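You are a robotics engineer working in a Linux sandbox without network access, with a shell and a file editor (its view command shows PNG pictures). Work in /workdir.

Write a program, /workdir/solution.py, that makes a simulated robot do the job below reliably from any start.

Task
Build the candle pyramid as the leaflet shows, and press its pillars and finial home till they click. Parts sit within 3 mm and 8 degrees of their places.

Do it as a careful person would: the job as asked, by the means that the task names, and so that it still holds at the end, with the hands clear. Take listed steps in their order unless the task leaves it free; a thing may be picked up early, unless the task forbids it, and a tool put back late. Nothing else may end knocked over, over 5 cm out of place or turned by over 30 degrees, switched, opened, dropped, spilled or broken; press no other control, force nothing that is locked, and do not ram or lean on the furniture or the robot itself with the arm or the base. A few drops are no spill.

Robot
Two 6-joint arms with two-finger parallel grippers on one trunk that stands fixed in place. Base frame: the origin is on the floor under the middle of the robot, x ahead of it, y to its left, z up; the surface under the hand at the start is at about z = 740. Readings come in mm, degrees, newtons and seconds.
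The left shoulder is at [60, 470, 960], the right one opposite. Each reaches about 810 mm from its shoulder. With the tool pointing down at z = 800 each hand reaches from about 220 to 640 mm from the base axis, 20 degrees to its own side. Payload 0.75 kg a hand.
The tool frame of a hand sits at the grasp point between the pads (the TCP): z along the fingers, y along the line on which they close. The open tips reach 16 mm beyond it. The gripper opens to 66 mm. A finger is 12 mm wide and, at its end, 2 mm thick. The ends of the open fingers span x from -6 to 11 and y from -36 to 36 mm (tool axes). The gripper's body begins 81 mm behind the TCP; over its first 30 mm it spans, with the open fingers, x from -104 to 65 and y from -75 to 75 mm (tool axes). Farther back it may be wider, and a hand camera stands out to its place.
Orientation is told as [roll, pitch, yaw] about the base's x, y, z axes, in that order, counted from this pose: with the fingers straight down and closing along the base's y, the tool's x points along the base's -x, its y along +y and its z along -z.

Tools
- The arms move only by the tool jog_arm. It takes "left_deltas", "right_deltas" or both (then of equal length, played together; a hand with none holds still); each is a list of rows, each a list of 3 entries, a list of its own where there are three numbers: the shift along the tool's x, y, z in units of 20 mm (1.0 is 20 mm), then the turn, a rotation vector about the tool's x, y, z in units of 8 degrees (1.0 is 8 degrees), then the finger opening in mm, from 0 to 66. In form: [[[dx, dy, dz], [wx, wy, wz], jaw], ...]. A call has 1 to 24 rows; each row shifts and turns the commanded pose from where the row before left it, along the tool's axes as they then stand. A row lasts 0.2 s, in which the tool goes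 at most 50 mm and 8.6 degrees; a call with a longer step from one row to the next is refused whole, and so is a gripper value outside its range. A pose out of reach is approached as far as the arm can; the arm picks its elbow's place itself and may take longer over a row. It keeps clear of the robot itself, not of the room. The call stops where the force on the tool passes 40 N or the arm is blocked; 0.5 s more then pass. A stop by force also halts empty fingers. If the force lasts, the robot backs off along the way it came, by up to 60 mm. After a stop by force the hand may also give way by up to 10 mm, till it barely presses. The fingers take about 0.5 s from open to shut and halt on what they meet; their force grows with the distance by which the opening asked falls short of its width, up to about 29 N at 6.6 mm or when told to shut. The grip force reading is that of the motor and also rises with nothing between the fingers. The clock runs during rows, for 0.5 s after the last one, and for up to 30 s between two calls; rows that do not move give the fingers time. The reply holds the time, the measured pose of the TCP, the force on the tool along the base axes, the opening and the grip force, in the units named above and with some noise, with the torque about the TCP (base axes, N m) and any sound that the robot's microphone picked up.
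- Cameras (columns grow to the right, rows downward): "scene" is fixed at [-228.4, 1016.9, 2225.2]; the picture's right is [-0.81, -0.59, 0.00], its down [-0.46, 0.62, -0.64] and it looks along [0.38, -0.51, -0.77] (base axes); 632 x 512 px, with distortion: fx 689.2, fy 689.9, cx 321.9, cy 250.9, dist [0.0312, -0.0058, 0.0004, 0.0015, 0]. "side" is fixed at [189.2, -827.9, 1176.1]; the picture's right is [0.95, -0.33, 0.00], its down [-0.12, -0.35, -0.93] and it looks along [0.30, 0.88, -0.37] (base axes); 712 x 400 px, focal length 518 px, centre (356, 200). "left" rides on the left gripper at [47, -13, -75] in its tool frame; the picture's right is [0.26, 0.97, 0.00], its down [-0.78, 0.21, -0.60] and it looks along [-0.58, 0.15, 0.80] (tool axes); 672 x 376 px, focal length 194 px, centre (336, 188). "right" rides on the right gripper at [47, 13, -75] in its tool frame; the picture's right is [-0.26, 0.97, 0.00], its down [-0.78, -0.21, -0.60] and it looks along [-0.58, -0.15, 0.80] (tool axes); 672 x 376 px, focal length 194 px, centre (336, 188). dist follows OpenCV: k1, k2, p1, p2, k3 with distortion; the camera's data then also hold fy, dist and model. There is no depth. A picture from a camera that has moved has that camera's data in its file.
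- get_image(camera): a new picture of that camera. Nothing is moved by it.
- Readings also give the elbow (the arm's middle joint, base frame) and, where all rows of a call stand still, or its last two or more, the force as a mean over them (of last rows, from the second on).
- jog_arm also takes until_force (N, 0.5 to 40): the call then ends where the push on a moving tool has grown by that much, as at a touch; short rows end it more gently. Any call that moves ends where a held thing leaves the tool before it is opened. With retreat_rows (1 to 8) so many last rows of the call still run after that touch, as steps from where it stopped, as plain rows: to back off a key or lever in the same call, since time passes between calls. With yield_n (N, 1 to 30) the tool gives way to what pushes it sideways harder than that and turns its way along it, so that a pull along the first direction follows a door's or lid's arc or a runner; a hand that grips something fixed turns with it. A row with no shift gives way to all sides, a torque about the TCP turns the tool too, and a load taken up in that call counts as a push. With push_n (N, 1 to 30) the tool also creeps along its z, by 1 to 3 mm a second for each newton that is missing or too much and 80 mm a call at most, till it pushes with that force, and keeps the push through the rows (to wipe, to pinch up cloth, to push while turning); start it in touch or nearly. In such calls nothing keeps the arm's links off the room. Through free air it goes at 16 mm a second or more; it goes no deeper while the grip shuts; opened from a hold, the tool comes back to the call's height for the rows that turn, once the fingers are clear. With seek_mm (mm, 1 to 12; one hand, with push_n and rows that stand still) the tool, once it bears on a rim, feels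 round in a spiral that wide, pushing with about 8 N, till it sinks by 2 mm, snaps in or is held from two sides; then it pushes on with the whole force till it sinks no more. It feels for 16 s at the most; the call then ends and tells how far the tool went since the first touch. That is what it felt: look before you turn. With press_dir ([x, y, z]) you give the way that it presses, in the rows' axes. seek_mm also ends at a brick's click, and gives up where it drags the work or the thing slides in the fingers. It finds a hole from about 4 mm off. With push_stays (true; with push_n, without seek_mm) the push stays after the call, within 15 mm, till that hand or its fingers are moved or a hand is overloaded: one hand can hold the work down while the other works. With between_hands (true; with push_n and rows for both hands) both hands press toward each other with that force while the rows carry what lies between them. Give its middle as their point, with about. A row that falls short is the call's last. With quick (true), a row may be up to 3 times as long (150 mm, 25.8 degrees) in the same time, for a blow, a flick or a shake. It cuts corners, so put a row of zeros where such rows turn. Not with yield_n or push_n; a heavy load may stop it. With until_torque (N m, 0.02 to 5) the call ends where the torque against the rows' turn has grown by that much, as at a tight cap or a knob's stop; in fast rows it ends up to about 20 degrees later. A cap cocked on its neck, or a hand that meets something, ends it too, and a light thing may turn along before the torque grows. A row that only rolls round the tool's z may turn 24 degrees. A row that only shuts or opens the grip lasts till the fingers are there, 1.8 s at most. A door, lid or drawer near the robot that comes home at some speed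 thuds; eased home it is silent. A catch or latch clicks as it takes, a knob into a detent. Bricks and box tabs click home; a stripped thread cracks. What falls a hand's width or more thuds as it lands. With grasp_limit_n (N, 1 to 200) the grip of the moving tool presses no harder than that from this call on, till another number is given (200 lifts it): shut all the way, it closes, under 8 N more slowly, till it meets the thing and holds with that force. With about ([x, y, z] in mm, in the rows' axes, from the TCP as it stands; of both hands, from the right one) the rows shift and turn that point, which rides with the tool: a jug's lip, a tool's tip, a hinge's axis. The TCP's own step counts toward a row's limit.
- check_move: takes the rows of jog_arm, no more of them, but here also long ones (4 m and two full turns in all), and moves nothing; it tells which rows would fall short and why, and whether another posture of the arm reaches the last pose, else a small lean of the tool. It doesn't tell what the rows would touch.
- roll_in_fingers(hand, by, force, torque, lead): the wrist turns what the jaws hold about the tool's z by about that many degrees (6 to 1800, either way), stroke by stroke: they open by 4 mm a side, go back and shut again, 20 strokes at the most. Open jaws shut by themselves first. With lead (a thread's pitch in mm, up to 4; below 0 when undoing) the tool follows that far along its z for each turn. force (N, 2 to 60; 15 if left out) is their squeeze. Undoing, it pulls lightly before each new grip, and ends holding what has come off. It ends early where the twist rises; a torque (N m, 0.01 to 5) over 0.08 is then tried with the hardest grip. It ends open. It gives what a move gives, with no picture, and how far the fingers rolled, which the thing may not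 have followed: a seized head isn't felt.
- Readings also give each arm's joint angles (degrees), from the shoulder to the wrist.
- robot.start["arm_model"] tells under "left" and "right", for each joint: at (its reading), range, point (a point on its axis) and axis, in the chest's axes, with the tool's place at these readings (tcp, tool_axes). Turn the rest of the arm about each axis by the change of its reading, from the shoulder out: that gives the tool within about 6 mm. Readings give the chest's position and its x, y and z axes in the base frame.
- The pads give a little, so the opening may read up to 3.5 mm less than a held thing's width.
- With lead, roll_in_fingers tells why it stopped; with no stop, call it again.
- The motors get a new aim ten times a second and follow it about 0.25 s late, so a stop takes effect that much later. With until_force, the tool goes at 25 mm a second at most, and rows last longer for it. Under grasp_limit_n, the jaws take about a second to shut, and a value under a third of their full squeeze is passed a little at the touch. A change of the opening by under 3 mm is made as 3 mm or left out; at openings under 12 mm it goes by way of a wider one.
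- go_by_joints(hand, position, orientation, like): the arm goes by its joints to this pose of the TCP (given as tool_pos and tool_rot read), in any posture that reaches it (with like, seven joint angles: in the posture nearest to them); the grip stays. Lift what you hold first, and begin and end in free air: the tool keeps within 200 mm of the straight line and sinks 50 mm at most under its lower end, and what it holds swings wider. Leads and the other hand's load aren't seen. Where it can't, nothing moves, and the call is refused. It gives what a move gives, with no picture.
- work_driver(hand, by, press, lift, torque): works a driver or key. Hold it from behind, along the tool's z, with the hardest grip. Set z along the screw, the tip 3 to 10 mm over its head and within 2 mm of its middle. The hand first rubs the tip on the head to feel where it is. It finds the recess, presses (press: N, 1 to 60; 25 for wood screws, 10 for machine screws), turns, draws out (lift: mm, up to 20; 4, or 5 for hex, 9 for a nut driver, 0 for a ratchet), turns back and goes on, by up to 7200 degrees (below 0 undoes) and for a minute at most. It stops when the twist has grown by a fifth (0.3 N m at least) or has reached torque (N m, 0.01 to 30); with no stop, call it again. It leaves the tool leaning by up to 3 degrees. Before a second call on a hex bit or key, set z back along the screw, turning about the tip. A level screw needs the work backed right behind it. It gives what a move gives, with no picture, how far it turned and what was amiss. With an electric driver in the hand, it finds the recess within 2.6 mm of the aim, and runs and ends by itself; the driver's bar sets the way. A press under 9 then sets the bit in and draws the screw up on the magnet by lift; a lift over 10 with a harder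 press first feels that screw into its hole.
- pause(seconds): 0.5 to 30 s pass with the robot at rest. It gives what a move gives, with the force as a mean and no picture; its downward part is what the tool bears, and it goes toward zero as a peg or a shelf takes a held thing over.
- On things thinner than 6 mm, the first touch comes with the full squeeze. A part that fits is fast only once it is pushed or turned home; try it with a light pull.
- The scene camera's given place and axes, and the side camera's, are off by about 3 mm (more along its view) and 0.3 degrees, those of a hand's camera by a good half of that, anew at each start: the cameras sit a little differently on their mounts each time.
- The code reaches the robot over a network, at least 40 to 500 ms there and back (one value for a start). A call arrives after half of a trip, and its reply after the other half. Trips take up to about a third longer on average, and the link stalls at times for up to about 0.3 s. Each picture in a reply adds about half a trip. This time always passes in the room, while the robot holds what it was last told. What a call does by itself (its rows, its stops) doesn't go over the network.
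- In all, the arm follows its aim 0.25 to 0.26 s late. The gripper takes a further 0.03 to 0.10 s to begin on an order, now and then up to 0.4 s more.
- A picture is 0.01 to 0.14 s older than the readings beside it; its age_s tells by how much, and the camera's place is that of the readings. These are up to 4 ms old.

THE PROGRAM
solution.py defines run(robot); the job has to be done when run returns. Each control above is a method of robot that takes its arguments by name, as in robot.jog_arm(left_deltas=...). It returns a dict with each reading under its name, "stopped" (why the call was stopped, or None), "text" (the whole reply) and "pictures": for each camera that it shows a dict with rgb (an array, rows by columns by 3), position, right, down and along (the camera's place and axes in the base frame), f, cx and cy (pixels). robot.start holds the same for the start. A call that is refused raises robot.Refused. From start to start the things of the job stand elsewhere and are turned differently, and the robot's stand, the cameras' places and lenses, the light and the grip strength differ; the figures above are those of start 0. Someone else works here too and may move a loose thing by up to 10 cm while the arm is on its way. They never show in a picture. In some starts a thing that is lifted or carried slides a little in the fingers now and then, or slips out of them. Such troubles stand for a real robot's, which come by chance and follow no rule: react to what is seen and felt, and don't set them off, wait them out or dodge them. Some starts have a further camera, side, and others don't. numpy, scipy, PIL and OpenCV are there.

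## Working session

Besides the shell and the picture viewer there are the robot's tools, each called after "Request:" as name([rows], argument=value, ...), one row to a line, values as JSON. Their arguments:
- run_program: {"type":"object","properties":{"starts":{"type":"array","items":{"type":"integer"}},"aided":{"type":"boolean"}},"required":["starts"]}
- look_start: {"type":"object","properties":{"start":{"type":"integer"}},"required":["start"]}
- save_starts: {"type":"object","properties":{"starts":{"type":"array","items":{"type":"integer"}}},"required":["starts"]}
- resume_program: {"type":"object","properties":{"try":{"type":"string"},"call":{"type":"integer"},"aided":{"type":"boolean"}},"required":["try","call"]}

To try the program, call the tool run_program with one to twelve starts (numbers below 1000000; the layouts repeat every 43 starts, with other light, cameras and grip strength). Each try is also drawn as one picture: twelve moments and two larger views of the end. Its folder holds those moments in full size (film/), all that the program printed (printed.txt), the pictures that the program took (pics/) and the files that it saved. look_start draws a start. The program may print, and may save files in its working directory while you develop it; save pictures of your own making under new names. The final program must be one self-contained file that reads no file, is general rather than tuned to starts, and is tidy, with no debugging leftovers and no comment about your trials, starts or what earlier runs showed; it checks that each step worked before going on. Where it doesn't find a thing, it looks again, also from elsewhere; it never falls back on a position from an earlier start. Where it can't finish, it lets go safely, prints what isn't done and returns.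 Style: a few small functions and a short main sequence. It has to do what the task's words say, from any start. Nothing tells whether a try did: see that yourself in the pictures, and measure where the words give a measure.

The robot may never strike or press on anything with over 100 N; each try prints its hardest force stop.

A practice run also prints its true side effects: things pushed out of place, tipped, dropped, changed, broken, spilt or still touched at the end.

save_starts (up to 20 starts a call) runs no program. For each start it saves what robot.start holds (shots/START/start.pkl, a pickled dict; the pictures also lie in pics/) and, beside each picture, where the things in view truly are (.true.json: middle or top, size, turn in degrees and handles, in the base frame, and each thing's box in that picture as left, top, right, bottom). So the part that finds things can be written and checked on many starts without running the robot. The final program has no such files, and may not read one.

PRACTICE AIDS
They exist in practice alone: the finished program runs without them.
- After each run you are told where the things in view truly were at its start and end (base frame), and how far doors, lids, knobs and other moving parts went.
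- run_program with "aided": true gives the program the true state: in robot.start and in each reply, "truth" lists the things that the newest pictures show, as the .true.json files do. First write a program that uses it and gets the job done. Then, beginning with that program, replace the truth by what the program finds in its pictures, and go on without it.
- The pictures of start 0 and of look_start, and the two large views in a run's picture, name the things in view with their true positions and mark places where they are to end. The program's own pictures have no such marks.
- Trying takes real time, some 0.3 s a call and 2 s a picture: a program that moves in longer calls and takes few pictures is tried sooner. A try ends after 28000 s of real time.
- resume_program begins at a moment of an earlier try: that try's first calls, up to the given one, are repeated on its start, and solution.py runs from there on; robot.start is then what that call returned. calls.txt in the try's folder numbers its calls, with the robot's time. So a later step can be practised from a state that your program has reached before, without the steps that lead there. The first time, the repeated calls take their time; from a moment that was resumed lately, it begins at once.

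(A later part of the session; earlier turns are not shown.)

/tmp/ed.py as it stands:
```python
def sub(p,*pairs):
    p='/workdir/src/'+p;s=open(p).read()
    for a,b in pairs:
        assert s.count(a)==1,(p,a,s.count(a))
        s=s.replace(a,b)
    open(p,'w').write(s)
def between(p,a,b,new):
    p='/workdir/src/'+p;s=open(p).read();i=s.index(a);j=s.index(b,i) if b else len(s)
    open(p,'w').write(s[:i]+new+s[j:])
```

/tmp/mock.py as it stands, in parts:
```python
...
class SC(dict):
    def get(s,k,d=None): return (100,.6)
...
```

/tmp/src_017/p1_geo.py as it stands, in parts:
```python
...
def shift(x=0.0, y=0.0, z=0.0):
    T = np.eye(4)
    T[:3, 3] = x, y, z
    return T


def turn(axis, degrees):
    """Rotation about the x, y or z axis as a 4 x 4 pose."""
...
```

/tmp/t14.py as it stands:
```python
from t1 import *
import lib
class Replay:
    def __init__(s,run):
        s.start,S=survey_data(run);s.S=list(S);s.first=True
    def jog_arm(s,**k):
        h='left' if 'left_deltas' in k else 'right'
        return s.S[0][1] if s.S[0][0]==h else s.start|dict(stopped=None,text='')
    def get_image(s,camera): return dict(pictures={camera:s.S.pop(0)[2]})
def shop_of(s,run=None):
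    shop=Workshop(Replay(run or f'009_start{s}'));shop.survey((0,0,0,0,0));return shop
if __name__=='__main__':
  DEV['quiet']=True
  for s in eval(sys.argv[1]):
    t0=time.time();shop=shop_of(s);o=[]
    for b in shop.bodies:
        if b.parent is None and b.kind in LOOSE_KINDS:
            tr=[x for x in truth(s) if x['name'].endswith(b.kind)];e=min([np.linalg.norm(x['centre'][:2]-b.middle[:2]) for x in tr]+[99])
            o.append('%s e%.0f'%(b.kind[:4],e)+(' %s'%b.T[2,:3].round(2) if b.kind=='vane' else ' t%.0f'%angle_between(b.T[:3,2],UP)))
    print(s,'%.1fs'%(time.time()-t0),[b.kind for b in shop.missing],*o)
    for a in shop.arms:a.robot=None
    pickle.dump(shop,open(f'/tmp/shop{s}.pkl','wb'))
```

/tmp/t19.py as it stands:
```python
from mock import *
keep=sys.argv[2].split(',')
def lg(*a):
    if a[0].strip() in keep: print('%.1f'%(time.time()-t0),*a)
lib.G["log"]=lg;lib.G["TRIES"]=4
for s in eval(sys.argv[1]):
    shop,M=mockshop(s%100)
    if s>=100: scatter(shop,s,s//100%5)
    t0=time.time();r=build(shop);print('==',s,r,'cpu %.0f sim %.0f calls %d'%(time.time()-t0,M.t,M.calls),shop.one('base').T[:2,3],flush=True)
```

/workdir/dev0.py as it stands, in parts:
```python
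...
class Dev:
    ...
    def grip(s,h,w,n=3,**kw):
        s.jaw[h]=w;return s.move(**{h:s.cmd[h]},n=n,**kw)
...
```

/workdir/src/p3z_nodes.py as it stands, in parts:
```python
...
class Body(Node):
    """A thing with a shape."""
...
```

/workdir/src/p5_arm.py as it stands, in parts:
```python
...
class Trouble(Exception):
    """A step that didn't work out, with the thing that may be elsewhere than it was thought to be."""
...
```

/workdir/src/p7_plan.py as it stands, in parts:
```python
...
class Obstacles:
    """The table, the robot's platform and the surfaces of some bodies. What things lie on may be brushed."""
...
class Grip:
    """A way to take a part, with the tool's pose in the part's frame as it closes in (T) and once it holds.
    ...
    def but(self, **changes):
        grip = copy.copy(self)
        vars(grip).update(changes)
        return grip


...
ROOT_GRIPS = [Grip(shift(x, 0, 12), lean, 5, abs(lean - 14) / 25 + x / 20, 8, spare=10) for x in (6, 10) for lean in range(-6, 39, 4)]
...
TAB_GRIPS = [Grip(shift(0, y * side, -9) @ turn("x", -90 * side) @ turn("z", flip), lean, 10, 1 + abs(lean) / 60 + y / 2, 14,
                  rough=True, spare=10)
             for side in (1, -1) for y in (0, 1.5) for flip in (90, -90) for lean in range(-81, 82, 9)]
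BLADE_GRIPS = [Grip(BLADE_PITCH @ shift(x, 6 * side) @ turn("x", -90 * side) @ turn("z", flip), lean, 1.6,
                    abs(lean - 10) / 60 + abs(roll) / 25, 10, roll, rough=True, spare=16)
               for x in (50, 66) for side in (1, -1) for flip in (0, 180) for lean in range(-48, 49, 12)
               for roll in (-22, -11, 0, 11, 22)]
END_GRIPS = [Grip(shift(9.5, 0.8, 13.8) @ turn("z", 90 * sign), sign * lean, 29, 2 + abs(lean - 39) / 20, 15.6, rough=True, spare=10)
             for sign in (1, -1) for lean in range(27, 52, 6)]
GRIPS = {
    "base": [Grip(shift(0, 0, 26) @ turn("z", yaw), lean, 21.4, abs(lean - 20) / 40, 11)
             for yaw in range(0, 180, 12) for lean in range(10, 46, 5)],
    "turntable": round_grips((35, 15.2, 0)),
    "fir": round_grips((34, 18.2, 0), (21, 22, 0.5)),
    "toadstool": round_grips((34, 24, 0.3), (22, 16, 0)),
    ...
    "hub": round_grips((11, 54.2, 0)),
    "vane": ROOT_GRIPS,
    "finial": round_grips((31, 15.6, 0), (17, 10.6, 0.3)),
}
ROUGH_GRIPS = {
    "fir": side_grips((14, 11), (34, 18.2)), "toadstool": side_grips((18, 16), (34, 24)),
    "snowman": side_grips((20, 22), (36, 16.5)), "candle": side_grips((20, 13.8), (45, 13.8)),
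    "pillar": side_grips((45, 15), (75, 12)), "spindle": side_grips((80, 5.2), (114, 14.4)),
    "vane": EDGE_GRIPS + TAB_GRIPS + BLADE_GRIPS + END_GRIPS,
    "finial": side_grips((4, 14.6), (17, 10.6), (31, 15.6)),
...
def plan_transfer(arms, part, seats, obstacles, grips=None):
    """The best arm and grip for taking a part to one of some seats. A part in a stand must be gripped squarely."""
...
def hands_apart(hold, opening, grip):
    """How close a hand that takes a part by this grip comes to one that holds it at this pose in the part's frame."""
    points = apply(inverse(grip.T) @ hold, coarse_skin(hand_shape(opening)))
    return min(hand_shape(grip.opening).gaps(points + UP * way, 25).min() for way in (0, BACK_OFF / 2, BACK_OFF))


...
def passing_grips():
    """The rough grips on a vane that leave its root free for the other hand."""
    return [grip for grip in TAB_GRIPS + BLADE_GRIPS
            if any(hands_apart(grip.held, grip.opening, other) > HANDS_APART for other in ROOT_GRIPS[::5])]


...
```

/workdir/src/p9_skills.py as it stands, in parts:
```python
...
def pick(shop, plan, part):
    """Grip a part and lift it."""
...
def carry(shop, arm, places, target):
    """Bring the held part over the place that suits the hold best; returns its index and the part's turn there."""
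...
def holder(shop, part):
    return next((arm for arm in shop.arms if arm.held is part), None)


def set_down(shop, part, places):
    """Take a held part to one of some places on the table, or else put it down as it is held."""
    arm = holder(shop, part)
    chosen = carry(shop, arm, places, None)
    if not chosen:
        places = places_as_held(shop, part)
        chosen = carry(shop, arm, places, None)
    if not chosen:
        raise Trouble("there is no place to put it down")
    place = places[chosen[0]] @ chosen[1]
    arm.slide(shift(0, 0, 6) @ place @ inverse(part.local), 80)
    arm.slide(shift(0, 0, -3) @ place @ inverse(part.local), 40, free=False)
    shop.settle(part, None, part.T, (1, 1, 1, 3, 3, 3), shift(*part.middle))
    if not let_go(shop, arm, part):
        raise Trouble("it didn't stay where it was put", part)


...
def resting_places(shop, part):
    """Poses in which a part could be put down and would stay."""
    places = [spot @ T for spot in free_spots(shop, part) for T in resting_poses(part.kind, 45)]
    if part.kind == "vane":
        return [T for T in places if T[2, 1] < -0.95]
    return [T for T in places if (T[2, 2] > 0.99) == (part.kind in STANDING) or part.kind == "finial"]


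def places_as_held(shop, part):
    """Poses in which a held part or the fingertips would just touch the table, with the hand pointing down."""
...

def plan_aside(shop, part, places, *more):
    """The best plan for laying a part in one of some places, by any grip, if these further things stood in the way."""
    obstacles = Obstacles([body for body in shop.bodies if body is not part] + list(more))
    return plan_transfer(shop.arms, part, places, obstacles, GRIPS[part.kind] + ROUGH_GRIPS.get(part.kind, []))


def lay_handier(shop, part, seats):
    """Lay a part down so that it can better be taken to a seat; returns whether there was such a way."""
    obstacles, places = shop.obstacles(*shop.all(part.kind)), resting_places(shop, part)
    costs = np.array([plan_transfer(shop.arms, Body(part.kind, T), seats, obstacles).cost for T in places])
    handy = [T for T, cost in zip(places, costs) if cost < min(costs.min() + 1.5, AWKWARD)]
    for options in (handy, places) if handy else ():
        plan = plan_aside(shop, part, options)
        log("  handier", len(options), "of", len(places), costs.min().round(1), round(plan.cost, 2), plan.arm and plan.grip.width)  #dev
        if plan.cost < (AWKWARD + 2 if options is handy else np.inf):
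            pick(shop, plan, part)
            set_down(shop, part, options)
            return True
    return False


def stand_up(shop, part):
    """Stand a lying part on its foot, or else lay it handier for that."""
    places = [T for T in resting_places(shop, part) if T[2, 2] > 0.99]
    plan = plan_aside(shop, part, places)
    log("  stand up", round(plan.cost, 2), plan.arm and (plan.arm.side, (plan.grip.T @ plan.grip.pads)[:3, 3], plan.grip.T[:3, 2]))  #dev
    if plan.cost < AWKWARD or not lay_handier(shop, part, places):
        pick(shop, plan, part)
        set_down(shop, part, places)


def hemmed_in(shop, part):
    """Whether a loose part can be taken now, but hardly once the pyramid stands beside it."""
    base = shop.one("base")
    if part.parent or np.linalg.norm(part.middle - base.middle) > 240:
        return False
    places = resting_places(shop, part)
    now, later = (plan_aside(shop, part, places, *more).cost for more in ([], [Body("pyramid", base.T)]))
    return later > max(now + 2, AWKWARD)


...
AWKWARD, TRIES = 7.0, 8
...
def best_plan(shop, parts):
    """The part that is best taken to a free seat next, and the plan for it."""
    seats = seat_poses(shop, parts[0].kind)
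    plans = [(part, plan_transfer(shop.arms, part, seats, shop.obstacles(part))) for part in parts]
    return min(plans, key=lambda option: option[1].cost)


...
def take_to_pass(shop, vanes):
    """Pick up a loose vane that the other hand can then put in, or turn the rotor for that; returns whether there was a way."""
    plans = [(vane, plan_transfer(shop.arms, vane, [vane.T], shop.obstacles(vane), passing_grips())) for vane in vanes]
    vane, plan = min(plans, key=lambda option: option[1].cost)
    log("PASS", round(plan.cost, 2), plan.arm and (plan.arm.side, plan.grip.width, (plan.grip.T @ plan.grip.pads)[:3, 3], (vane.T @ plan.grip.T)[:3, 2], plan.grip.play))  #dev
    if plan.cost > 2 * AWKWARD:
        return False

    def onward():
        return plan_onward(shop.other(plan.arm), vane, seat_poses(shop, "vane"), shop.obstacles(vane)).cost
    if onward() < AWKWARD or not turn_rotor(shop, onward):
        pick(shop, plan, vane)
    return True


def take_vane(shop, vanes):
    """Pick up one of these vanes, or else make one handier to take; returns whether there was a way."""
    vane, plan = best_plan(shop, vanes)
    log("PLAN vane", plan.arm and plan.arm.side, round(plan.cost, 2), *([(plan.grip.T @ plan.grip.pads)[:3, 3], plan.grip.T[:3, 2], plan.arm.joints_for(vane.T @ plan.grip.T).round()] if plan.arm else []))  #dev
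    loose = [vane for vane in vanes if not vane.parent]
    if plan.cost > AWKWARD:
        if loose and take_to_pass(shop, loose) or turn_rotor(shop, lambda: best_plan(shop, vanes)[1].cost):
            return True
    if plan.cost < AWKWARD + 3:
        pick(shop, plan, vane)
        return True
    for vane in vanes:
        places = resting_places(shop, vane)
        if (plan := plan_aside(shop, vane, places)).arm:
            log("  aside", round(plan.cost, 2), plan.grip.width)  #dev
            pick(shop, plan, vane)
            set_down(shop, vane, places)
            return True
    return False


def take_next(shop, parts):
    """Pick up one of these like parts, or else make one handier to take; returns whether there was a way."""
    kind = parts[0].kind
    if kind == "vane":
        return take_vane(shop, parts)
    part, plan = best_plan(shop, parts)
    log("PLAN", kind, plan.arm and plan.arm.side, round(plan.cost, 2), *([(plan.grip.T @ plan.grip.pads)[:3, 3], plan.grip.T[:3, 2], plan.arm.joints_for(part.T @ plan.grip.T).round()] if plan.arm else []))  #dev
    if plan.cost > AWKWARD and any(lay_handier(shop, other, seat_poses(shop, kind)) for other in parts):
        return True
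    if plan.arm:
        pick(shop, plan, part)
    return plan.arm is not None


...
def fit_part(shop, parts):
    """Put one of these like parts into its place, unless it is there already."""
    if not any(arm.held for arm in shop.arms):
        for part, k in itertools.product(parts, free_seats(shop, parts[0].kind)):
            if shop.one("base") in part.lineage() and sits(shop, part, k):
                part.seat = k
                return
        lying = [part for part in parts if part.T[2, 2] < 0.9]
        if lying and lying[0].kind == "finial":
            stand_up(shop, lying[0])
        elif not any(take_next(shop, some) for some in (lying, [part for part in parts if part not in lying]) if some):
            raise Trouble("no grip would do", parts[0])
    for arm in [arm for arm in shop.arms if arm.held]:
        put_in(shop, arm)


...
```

```bash
cd /tmp; export OMP_NUM_THREADS=1 OPENBLAS_NUM_THREADS=1; python3 - <<'E'
from ed import *
sub('p7_plan.py',
('''END_GRIPS = [Grip(shift(9.5, 0.8, 13.8) @ turn("z", 90 * sign), sign * lean, 29, 2 + abs(lean - 39) / 20, 15.6, rough=True, spare=10)
             for sign in (1, -1) for lean in range(27, 52, 6)]''',
'''END_GRIPS = [Grip(shift(9.5, 0.8, 13.8) @ turn("z", 90 * sign), sign * lean, 29, 3 + abs(lean - 39) / 20, 15.6, spare=10).but(play=1.5)
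             for sign in (1, -1) for lean in range(27, 52, 6)]'''),
('''    "vane": ROOT_GRIPS,
''','''    "vane": ROOT_GRIPS + END_GRIPS,
'''),
('EDGE_GRIPS + TAB_GRIPS + BLADE_GRIPS + END_GRIPS','EDGE_GRIPS + TAB_GRIPS + BLADE_GRIPS'))
between('p9_skills.py','def plan_aside','def hemmed_in','''def plan_aside(shop, part, places, *more):
    """The best plan for laying a part in one of some places, by any grip, if these further things stood in the way."""
    obstacles = Obstacles([body for body in shop.bodies if body is not part] + list(more))
    return plan_transfer(shop.arms, part, places, obstacles, GRIPS[part.kind] + ROUGH_GRIPS.get(part.kind, []))


def lay_handier(shop, part, seats=None):
    """Lay a part down so that it can better be taken to a seat, or else passed on; returns whether there was such a way."""
    obstacles, places = shop.obstacles(part), resting_places(shop, part)
    grips = None if seats else [grip for grip in BLADE_GRIPS if grip.cost < 0.5]
    costs = np.array([plan_transfer(shop.arms, Body(part.kind, T), seats or [T], obstacles, grips).cost for T in places])
    handy = [T for T, cost in zip(places, costs) if cost < min(costs.min() + 1.5, AWKWARD)]
    for options, limit in ((handy, AWKWARD + 2), (places, 2 * AWKWARD), ([part.T], np.inf)) if handy else ():
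        plan = plan_aside(shop, part, options)
        log("  handier", part.kind, len(options), "of", len(places), costs.min().round(1), round(plan.cost, 2), plan.arm and plan.grip.width)  #dev
        if plan.cost < limit:
            pick(shop, plan, part)
            set_down(shop, part, handy, places)
            return True
    return False


def stand_up(shop, part):
    """Stand a lying part on its foot, or else lay it handier for that."""
    places = [T for T in resting_places(shop, part) if T[2, 2] > 0.99]
    plan = plan_aside(shop, part, places)
    log("  stand up", round(plan.cost, 2), plan.arm and (plan.arm.side, (plan.grip.T @ plan.grip.pads)[:3, 3], plan.grip.T[:3, 2]))  #dev
    if plan.cost < AWKWARD or not lay_handier(shop, part, places):
        pick(shop, plan, part)
        set_down(shop, part, places)


''')
sub('p9_skills.py',('''def set_down(shop, part, places):
    """Take a held part to one of some places on the table, or else put it down as it is held."""
    arm = holder(shop, part)
    chosen = carry(shop, arm, places, None)
    if not chosen:
        places = places_as_held(shop, part)
        chosen = carry(shop, arm, places, None)
    if not chosen:
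        raise Trouble("there is no place to put it down")
''','''def set_down(shop, part, *choices):
    """Take a held part to a place on the table from the first list that will do, or else put it down as it is held."""
    arm = holder(shop, part)
    for places in (*choices, places_as_held(shop, part)):
        if chosen := places and carry(shop, arm, places, None):
            break
    else:
        raise Trouble("there is no place to put it down")
'''),
('''    if plan.cost > 2 * AWKWARD:
        return False
''','''    if plan.cost > AWKWARD + 2:
        return False
'''),
('''    for vane in vanes:
        places = resting_places(shop, vane)
        if (plan := plan_aside(shop, vane, places)).arm:
            log("  aside", round(plan.cost, 2), plan.grip.width)  #dev
            pick(shop, plan, vane)
            set_down(shop, vane, places)
            return True
    return False
''','''    return any(lay_handier(shop, vane) for vane in sorted(vanes, key=lambda vane: plan_aside(shop, vane, [vane.T]).cost))
'''),
('''    kind = parts[0].kind
    if kind == "vane":
        return take_vane(shop, parts)
    part, plan = best_plan(shop, parts)
''','''    kind = parts[0].kind
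    if kind == "vane":
        return take_vane(shop, parts)
    if kind == "finial" and parts[0].T[2, 2] < 0.9:
        stand_up(shop, parts[0])
        return True
    part, plan = best_plan(shop, parts)
'''),
('''        lying = [part for part in parts if part.T[2, 2] < 0.9]
        if lying and lying[0].kind == "finial":
            stand_up(shop, lying[0])
        elif not any(take_next(shop, some) for some in (lying, [part for part in parts if part not in lying]) if some):
''','''        if not take_next(shop, parts):
'''))
E
python3 t19.py "[14,1,2,22,35,33]" "TROUBLE,rotor,handier,stand up,PASS,aside,PLAN vane" 2>&1 | cut -c1-170
```

```text
18.4 PLAN vane left 2.2 [ 6.  0. 12.] [ 0.17 -0.   -0.98] [  3.  53.  58.  -9.  70. 103.]
20.0 PLAN vane left 2.4 [ 6.  0. 12.] [ 0.1  -0.   -0.99] [  2.  43.  78.  -6.  60. 102.]
21.2 PLAN vane left 2.83 [ 6.  0. 12.] [-0.03 -0.   -1.  ] [-1. 35. 94.  4. 51. 94.]
21.9 PLAN vane left 2.93 [10.  0. 12.] [-0.03 -0.   -1.  ] [ -1.  28. 107.   4.  45.  93.]
22.4 PLAN vane left 3.13 [10.  0. 12.] [ 0.1  -0.   -0.99] [  4.  23. 118.  -8.  41. 108.]
22.8 PLAN vane None inf
28.9   handier vane 19 of 24 0.6 inf None
31.0   handier vane 24 of 24 0.6 inf None
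32.6   handier vane 1 of 24 0.6 5.88 29
33.1 PLAN vane left 7.03 [10. -0. 12.] [ 0.1  -0.   -0.99] [-4. 62. 46. -6. 99. 86.]
36.8 PASS inf None
37.8   rotor 30 2.698184699165277
38.2 PLAN vane left 5.36 [10. -0. 12.] [ 0.1  -0.   -0.99] [-4. 62. 46. -6. 99. 86.]
41.4   stand up inf None
57.7   handier finial 4 of 27 0.6 1.84 10.6
59.2   stand up 2.03 ('left', array([-0., -0., 31.]), array([-0.74,  0.  , -0.67]))
== 14 None cpu 61 sim 696 calls 335 [408.03  66.02]
15.9 PLAN vane left 3.12 [10.  0. 12.] [ 0.44 -0.   -0.9 ] [ -2.  50.  68. -33.  66.  99.]
16.6 PLAN vane left 4.52 [10.  0. 12.] [-0.1  -0.   -0.99] [-19.  29. 105.   4.  50.  63.]
17.2 PLAN vane left 4.83 [10.  0. 12.] [-0.1  -0.   -0.99] [-17.  36.  93.   4.  56.  66.]
17.8 PLAN vane None inf
18.2 PASS 10.11 ('left', 10, array([-0., -0., -9.]), array([ 0.24, -0.5 , -0.83]), 3)
19.5   rotor 60 3.768750660558279
19.9 PLAN vane left 4.84 [10.  0. 12.] [-0.1  -0.   -0.99] [-15.  43.  79.   3.  63.  69.]
20.4 PLAN vane None inf
20.8 PASS 10.11 ('left', 10, array([-0., -0., -9.]), array([ 0.24, -0.5 , -0.83]), 3)
27.7   handier vane 19 of 24 0.5 2.04 1.6
27.9 PLAN vane None inf
28.8 PASS 0.66 ('left', 1.6, array([66.  , -4.65,  7.21]), array([ 0.18, -0.61, -0.77]), 3)
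29.8 PLAN vane None inf
35.8   handier vane 18 of 24 0.5 inf None
38.4   handier vane 24 of 24 0.5 inf None
40.0   handier vane 1 of 24 0.5 2.98 5
40.4 PLAN vane None inf
40.8 PASS 2.48 ('left', 1.6, array([66.  ,  4.65, 14.79]), array([-0.19, -0.64, -0.74]), 3)
41.2 PLAN vane None inf
41.6 PASS 0.26 ('left', 1.6, array([66.  ,  4.65, 14.79]), array([-0., -0., -1.]), 3)
41.9 PLAN vane None inf
42.3 PASS 0.26 ('left', 1.6, array([66.  ,  4.65, 14.79]), array([-0.,  0., -1.]), 3)
== 1 vane 6 cpu 43 sim 678 calls 329 [413.93 -23.95]
16.2 PLAN vane left 2.18 [ 6.  0. 12.] [ 0.17 -0.   -0.98] [  4.  45.  74. -14.  59. 100.]
18.0 PLAN vane left 2.46 [ 6.  0. 12.] [ 0.1  -0.   -0.99] [  3.  37.  90. -10.  51.  97.]
19.4 PLAN vane left 2.63 [ 6.  0. 12.] [ 0.1  -0.   -0.99] [  3.  30. 103. -11.  45.  99.]
20.5 PLAN vane left 3.05 [10.  0. 12.] [ 0.03 -0.   -1.  ] [  0.  24. 115.  -5.  39.  93.]
21.2 PLAN vane left 3.15 [10.  0. 12.] [ 0.03 -0.   -1.  ] [ -0.  18. 126.  -6.  33.  93.]
21.6 PLAN vane None inf
21.9 PASS inf None
28.2   handier vane 16 of 24 0.6 inf None
30.2   handier vane 24 of 24 0.6 inf None
31.9   handier vane 1 of 24 0.6 8.9 10
32.2 PLAN vane None inf
32.5 PASS 5.21 ('left', 10, array([-0. , -1.5, -9. ]), array([-0.71, -0.  , -0.71]), 3)
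32.9 PLAN vane None inf
33.3 PASS 1.05 ('left', 1.6, array([66.  , -4.65,  7.21]), array([-0.56,  0.3 , -0.77]), 3)
33.7 PLAN vane None inf
34.0 PASS 0.75 ('left', 1.6, array([66.  , -4.65,  7.21]), array([-0.3 , -0.56, -0.77]), 3)
== 2 vane 6 cpu 34 sim 624 calls 303 [401.94  53.94]
14.4 PLAN vane left 3.25 [10. -0. 12.] [ 0.44  0.   -0.9 ] [  4.  41.  87. -34.  59. 111.]
15.2 PLAN vane left 5.1 [ 9.5  0.8 13.8] [ 0.    0.71 -0.71] [-4. 55. 56.  2. 71.  2.]
16.0 PLAN vane left 5.38 [10. -0. 12.] [-0.1   0.   -0.99] [-12.  27. 110.   5.  45.  71.]
16.5 PLAN vane None inf
17.0 PASS 4.5 ('left', 1.6, array([66.  , -4.65,  7.21]), array([ 0.32, -0.42, -0.85]), 3)
17.6 PLAN vane None inf
17.9 PASS 1.63 ('left', 1.6, array([66.  , -4.65,  7.21]), array([ 0.08, -0.71, -0.7 ]), 3)
18.2 PLAN vane None inf
18.5 PASS 1.6 ('left', 1.6, array([66.  , -4.65,  7.21]), array([ 0.08, -0.71, -0.7 ]), 3)
18.8 PLAN vane None inf
19.0 PASS 1.59 ('left', 1.6, array([66.  , -4.65,  7.21]), array([ 0.08, -0.71, -0.7 ]), 3)
== 22 vane 4 cpu 19 sim 558 calls 277 [467.89  24.1 ]
11.5 PLAN vane left 2.18 [ 6.  0. 12.] [ 0.1  -0.   -0.99] [  6.  38.  89.  -6.  53. 101.]
12.9 PLAN vane left 2.39 [ 6.  0. 12.] [ 0.17 -0.   -0.98] [  9.  31. 102. -12.  48. 108.]
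13.8 PLAN vane left 4.79 [ 9.5  0.8 13.8] [ 0.    0.63 -0.78] [-16.  25. 122.  -3.  52.  -4.]
14.6 PLAN vane left 5.57 [10.  0. 12.] [ 0.24 -0.   -0.97] [ 24.  28. 133. -46.  52.  74.]
15.4 PLAN vane left 7.87 [10.  0. 12.] [-0.1  -0.   -0.99] [ -8.  32. 114.  43.  53. 125.]
16.4 PASS inf None
18.9 PLAN vane None inf
19.2 PASS inf None
26.0   handier vane 14 of 24 0.6 11.98 10
29.3   handier vane 24 of 24 0.6 11.98 10
29.8 PLAN vane None inf
30.2 PASS 1.08 ('left', 1.6, array([66.  , -4.65,  7.21]), array([-0.19,  0.61, -0.77]), 3)
30.8 PLAN vane None inf
31.2 PASS 1.07 ('left', 1.6, array([66.  , -4.65,  7.21]), array([-0.19,  0.61, -0.77]), 3)
31.6 PLAN vane None inf
32.0 PASS 1.06 ('left', 1.6, array([66.  , -4.65,  7.21]), array([-0.18,  0.61, -0.77]), 3)
== 35 vane 6 cpu 32 sim 626 calls 306 [354.02  78.  ]
16.5 PLAN vane left 2.27 [ 6.  0. 12.] [ 0.24 -0.   -0.97] [ -2.  48.  69. -22.  64.  94.]
18.0 PLAN vane left 2.73 [ 6.  0. 12.] [-0.1  -0.   -0.99] [-15.  21. 120.   2.  41.  67.]
19.1 PLAN vane left 2.93 [ 6.  0. 12.] [-0.1  -0.   -0.99] [-13.  27. 109.   2.  46.  70.]
19.9 PLAN vane left 4.7 [10.  0. 12.] [ 0.17 -0.   -0.98] [ -4.  40.  85. -19.  56.  91.]
20.6 PLAN vane left 4.99 [10.  0. 12.] [ 0.17 -0.   -0.98] [ -5.  33.  99. -20.  49.  93.]
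21.2 PLAN vane None inf
21.9 PASS 4.43 ('left', 1.6, array([66.  , -4.65,  7.21]), array([ 0.5 ,  0.3 , -0.81]), 3)
22.6   rotor 90 3.0779507763966487
22.8 PLAN vane None inf
23.4 PASS 4.43 ('left', 1.6, array([66.  , -4.65,  7.21]), array([ 0.5 ,  0.3 , -0.81]), 3)
24.1   rotor 30 3.748228971755885
24.3 PLAN vane None inf
24.8 PASS 4.43 ('left', 1.6, array([66.  , -4.65,  7.21]), array([ 0.5 ,  0.3 , -0.81]), 3)
27.9   stand up 3.53 ('left', array([ 0.,  0., 31.]), array([-0.62, -0.17, -0.77]))
== 33 None cpu 31 sim 719 calls 335 [407.93  23.95]
```

```bash
cd /tmp; export OMP_NUM_THREADS=1 OPENBLAS_NUM_THREADS=1; cat > t64.py <<'E'
from mock import *
for g in BLADE_GRIPS:
    if g.square and g.cost<.5:
        print((g.T@g.pads)[:3,3],g.T[:3,2],g.T[:3,0],[round(hands_apart(g.held,g.opening,o)) for o in ROOT_GRIPS[::3]])
print(len(passing_grips()))
E
python3 t64.py | head -40;  python3 t19.py "[2]" "TROUBLE,rotor,PASS,onward,meeting" 2>&1 | cut -c1-200
```

```text
[50.    4.65 14.79] [-0.21 -0.76 -0.62] [-0.98  0.16  0.13] [-17, -16, -6, 7, -18, -16, -10, 4]
[50.    4.65 14.79] [ 0.   -0.77 -0.63] [-1. -0. -0.] [-19, -17, -17, -7, -19, -17, -18, -9]
[50.    4.65 14.79] [ 0.21 -0.76 -0.62] [-0.98 -0.16 -0.13] [-19, -19, -19, -18, -19, -19, -19, -19]
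[50.    4.65 14.79] [ 0.41 -0.71 -0.58] [-0.91 -0.32 -0.26] [-19, -19, -19, -19, -20, -19, -19, -19]
[50.    4.65 14.79] [ 0.59 -0.63 -0.51] [-0.81 -0.46 -0.37] [-20, -21, -19, -19, -23, -22, -19, -19]
[50.    4.65 14.79] [ 0.21 -0.76 -0.62] [0.98 0.16 0.13] [-19, -19, -17, -18, -19, -19, -19, -18]
[50.    4.65 14.79] [-0.   -0.77 -0.63] [ 1. -0.  0.] [-19, -16, -10, -14, -19, -19, -10, -14]
[50.    4.65 14.79] [-0.21 -0.76 -0.62] [ 0.98 -0.16 -0.13] [-19, -7, 1, 1, -19, -6, 1, 1]
[50.    4.65 14.79] [-0.41 -0.71 -0.58] [ 0.91 -0.32 -0.26] [-17, -7, 1, 12, -15, -7, 1, 10]
[50.    4.65 14.79] [-0.59 -0.63 -0.51] [ 0.81 -0.46 -0.37] [-16, -7, 2, 25, -16, -7, 2, 24]
[50.   -4.65  7.21] [-0.21  0.76  0.62] [-0.98 -0.16 -0.13] [25, 25, 25, 25, 22, 25, 25, 24]
[50.   -4.65  7.21] [0.   0.77 0.63] [-1.  0.  0.] [23, 25, 25, 25, 20, 22, 23, 22]
[50.   -4.65  7.21] [0.21 0.76 0.62] [-0.98  0.16  0.13] [18, 21, 23, 22, 16, 18, 19, 20]
[50.   -4.65  7.21] [0.41 0.71 0.58] [-0.91  0.32  0.26] [14, 17, 19, 18, 13, 15, 15, 17]
[50.   -4.65  7.21] [0.59 0.63 0.51] [-0.81  0.46  0.37] [10, 13, 14, 15, 9, 11, 12, 12]
[50.   -4.65  7.21] [0.21 0.76 0.62] [ 0.98 -0.16 -0.13] [17, 19, 20, 21, 15, 17, 19, 18]
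[50.   -4.65  7.21] [-0.    0.77  0.63] [ 1.  0. -0.] [21, 23, 25, 25, 19, 21, 22, 21]
[50.   -4.65  7.21] [-0.21  0.76  0.62] [0.98 0.16 0.13] [25, 25, 25, 25, 22, 25, 25, 24]
[50.   -4.65  7.21] [-0.41  0.71  0.58] [0.91 0.32 0.26] [25, 25, 25, 25, 23, 25, 25, 25]
[50.   -4.65  7.21] [-0.59  0.63  0.51] [0.81 0.46 0.37] [25, 25, 25, 25, 23, 25, 25, 25]
[66.    4.65 14.79] [-0.21 -0.76 -0.62] [-0.98  0.16  0.13] [-17, -11, 1, 12, -17, -13, 1, 11]
[66.    4.65 14.79] [ 0.   -0.77 -0.63] [-1. -0. -0.] [-18, -15, -10, 5, -19, -16, -13, 2]
[66.    4.65 14.79] [ 0.21 -0.76 -0.62] [-0.98 -0.16 -0.13] [-19, -17, -19, -12, -19, -19, -18, -14]
[66.    4.65 14.79] [ 0.41 -0.71 -0.58] [-0.91 -0.32 -0.26] [-19, -19, -19, -16, -19, -19, -19, -18]
[66.    4.65 14.79] [ 0.59 -0.63 -0.51] [-0.81 -0.46 -0.37] [-22, -19, -19, -19, -23, -19, -19, -19]
[66.    4.65 14.79] [ 0.21 -0.76 -0.62] [0.98 0.16 0.13] [-19, -19, -13, -17, -19, -19, -16, -17]
[66.    4.65 14.79] [-0.   -0.77 -0.63] [ 1. -0.  0.] [-19, -10, -13, -14, -19, -11, -14, -14]
[66.    4.65 14.79] [-0.21 -0.76 -0.62] [ 0.98 -0.16 -0.13] [-13, -7, 1, 1, -13, -7, 1, 1]
[66.    4.65 14.79] [-0.41 -0.71 -0.58] [ 0.91 -0.32 -0.26] [-16, -7, 2, 20, -17, -7, 2, 18]
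[66.    4.65 14.79] [-0.59 -0.63 -0.51] [ 0.81 -0.46 -0.37] [-17, -8, 11, 25, -16, -7, 9, 25]
[66.   -4.65  7.21] [-0.21  0.76  0.62] [-0.98 -0.16 -0.13] [25, 25, 25, 25, 25, 25, 25, 25]
[66.   -4.65  7.21] [0.   0.77 0.63] [-1.  0.  0.] [25, 25, 25, 25, 25, 25, 25, 25]
[66.   -4.65  7.21] [0.21 0.76 0.62] [-0.98  0.16  0.13] [25, 25, 25, 25, 25, 25, 25, 25]
[66.   -4.65  7.21] [0.41 0.71 0.58] [-0.91  0.32  0.26] [24, 25, 25, 25, 23, 25, 25, 25]
[66.   -4.65  7.21] [0.59 0.63 0.51] [-0.81  0.46  0.37] [18, 22, 22, 19, 17, 19, 20, 19]
[66.   -4.65  7.21] [0.21 0.76 0.62] [ 0.98 -0.16 -0.13] [25, 25, 25, 25, 24, 25, 25, 25]
[66.   -4.65  7.21] [-0.    0.77  0.63] [ 1.  0. -0.] [25, 25, 25, 25, 25, 25, 25, 25]
[66.   -4.65  7.21] [-0.21  0.76  0.62] [0.98 0.16 0.13] [25, 25, 25, 25, 25, 25, 25, 25]
[66.   -4.65  7.21] [-0.41  0.71  0.58] [0.91 0.32 0.26] [25, 25, 25, 25, 25, 25, 25, 25]
[66.   -4.65  7.21] [-0.59  0.63  0.51] [0.81 0.46 0.37] [25, 25, 25, 25, 25, 25, 25, 25]
25.9 PASS inf None
33.4 PASS 5.21 ('left', 10, array([-0. , -1.5, -9. ]), array([-0.71, -0.  , -0.71]), 3)
33.6   onward inf None
34.1 PASS 1.05 ('left', 1.6, array([66.  , -4.65,  7.21]), array([-0.56,  0.3 , -0.77]), 3)
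34.2   onward inf None
34.6 PASS 0.75 ('left', 1.6, array([66.  , -4.65,  7.21]), array([-0.3 , -0.56, -0.77]), 3)
34.7   onward inf None
== 2 vane 6 cpu 35 sim 624 calls 303 [401.94  53.94]
```

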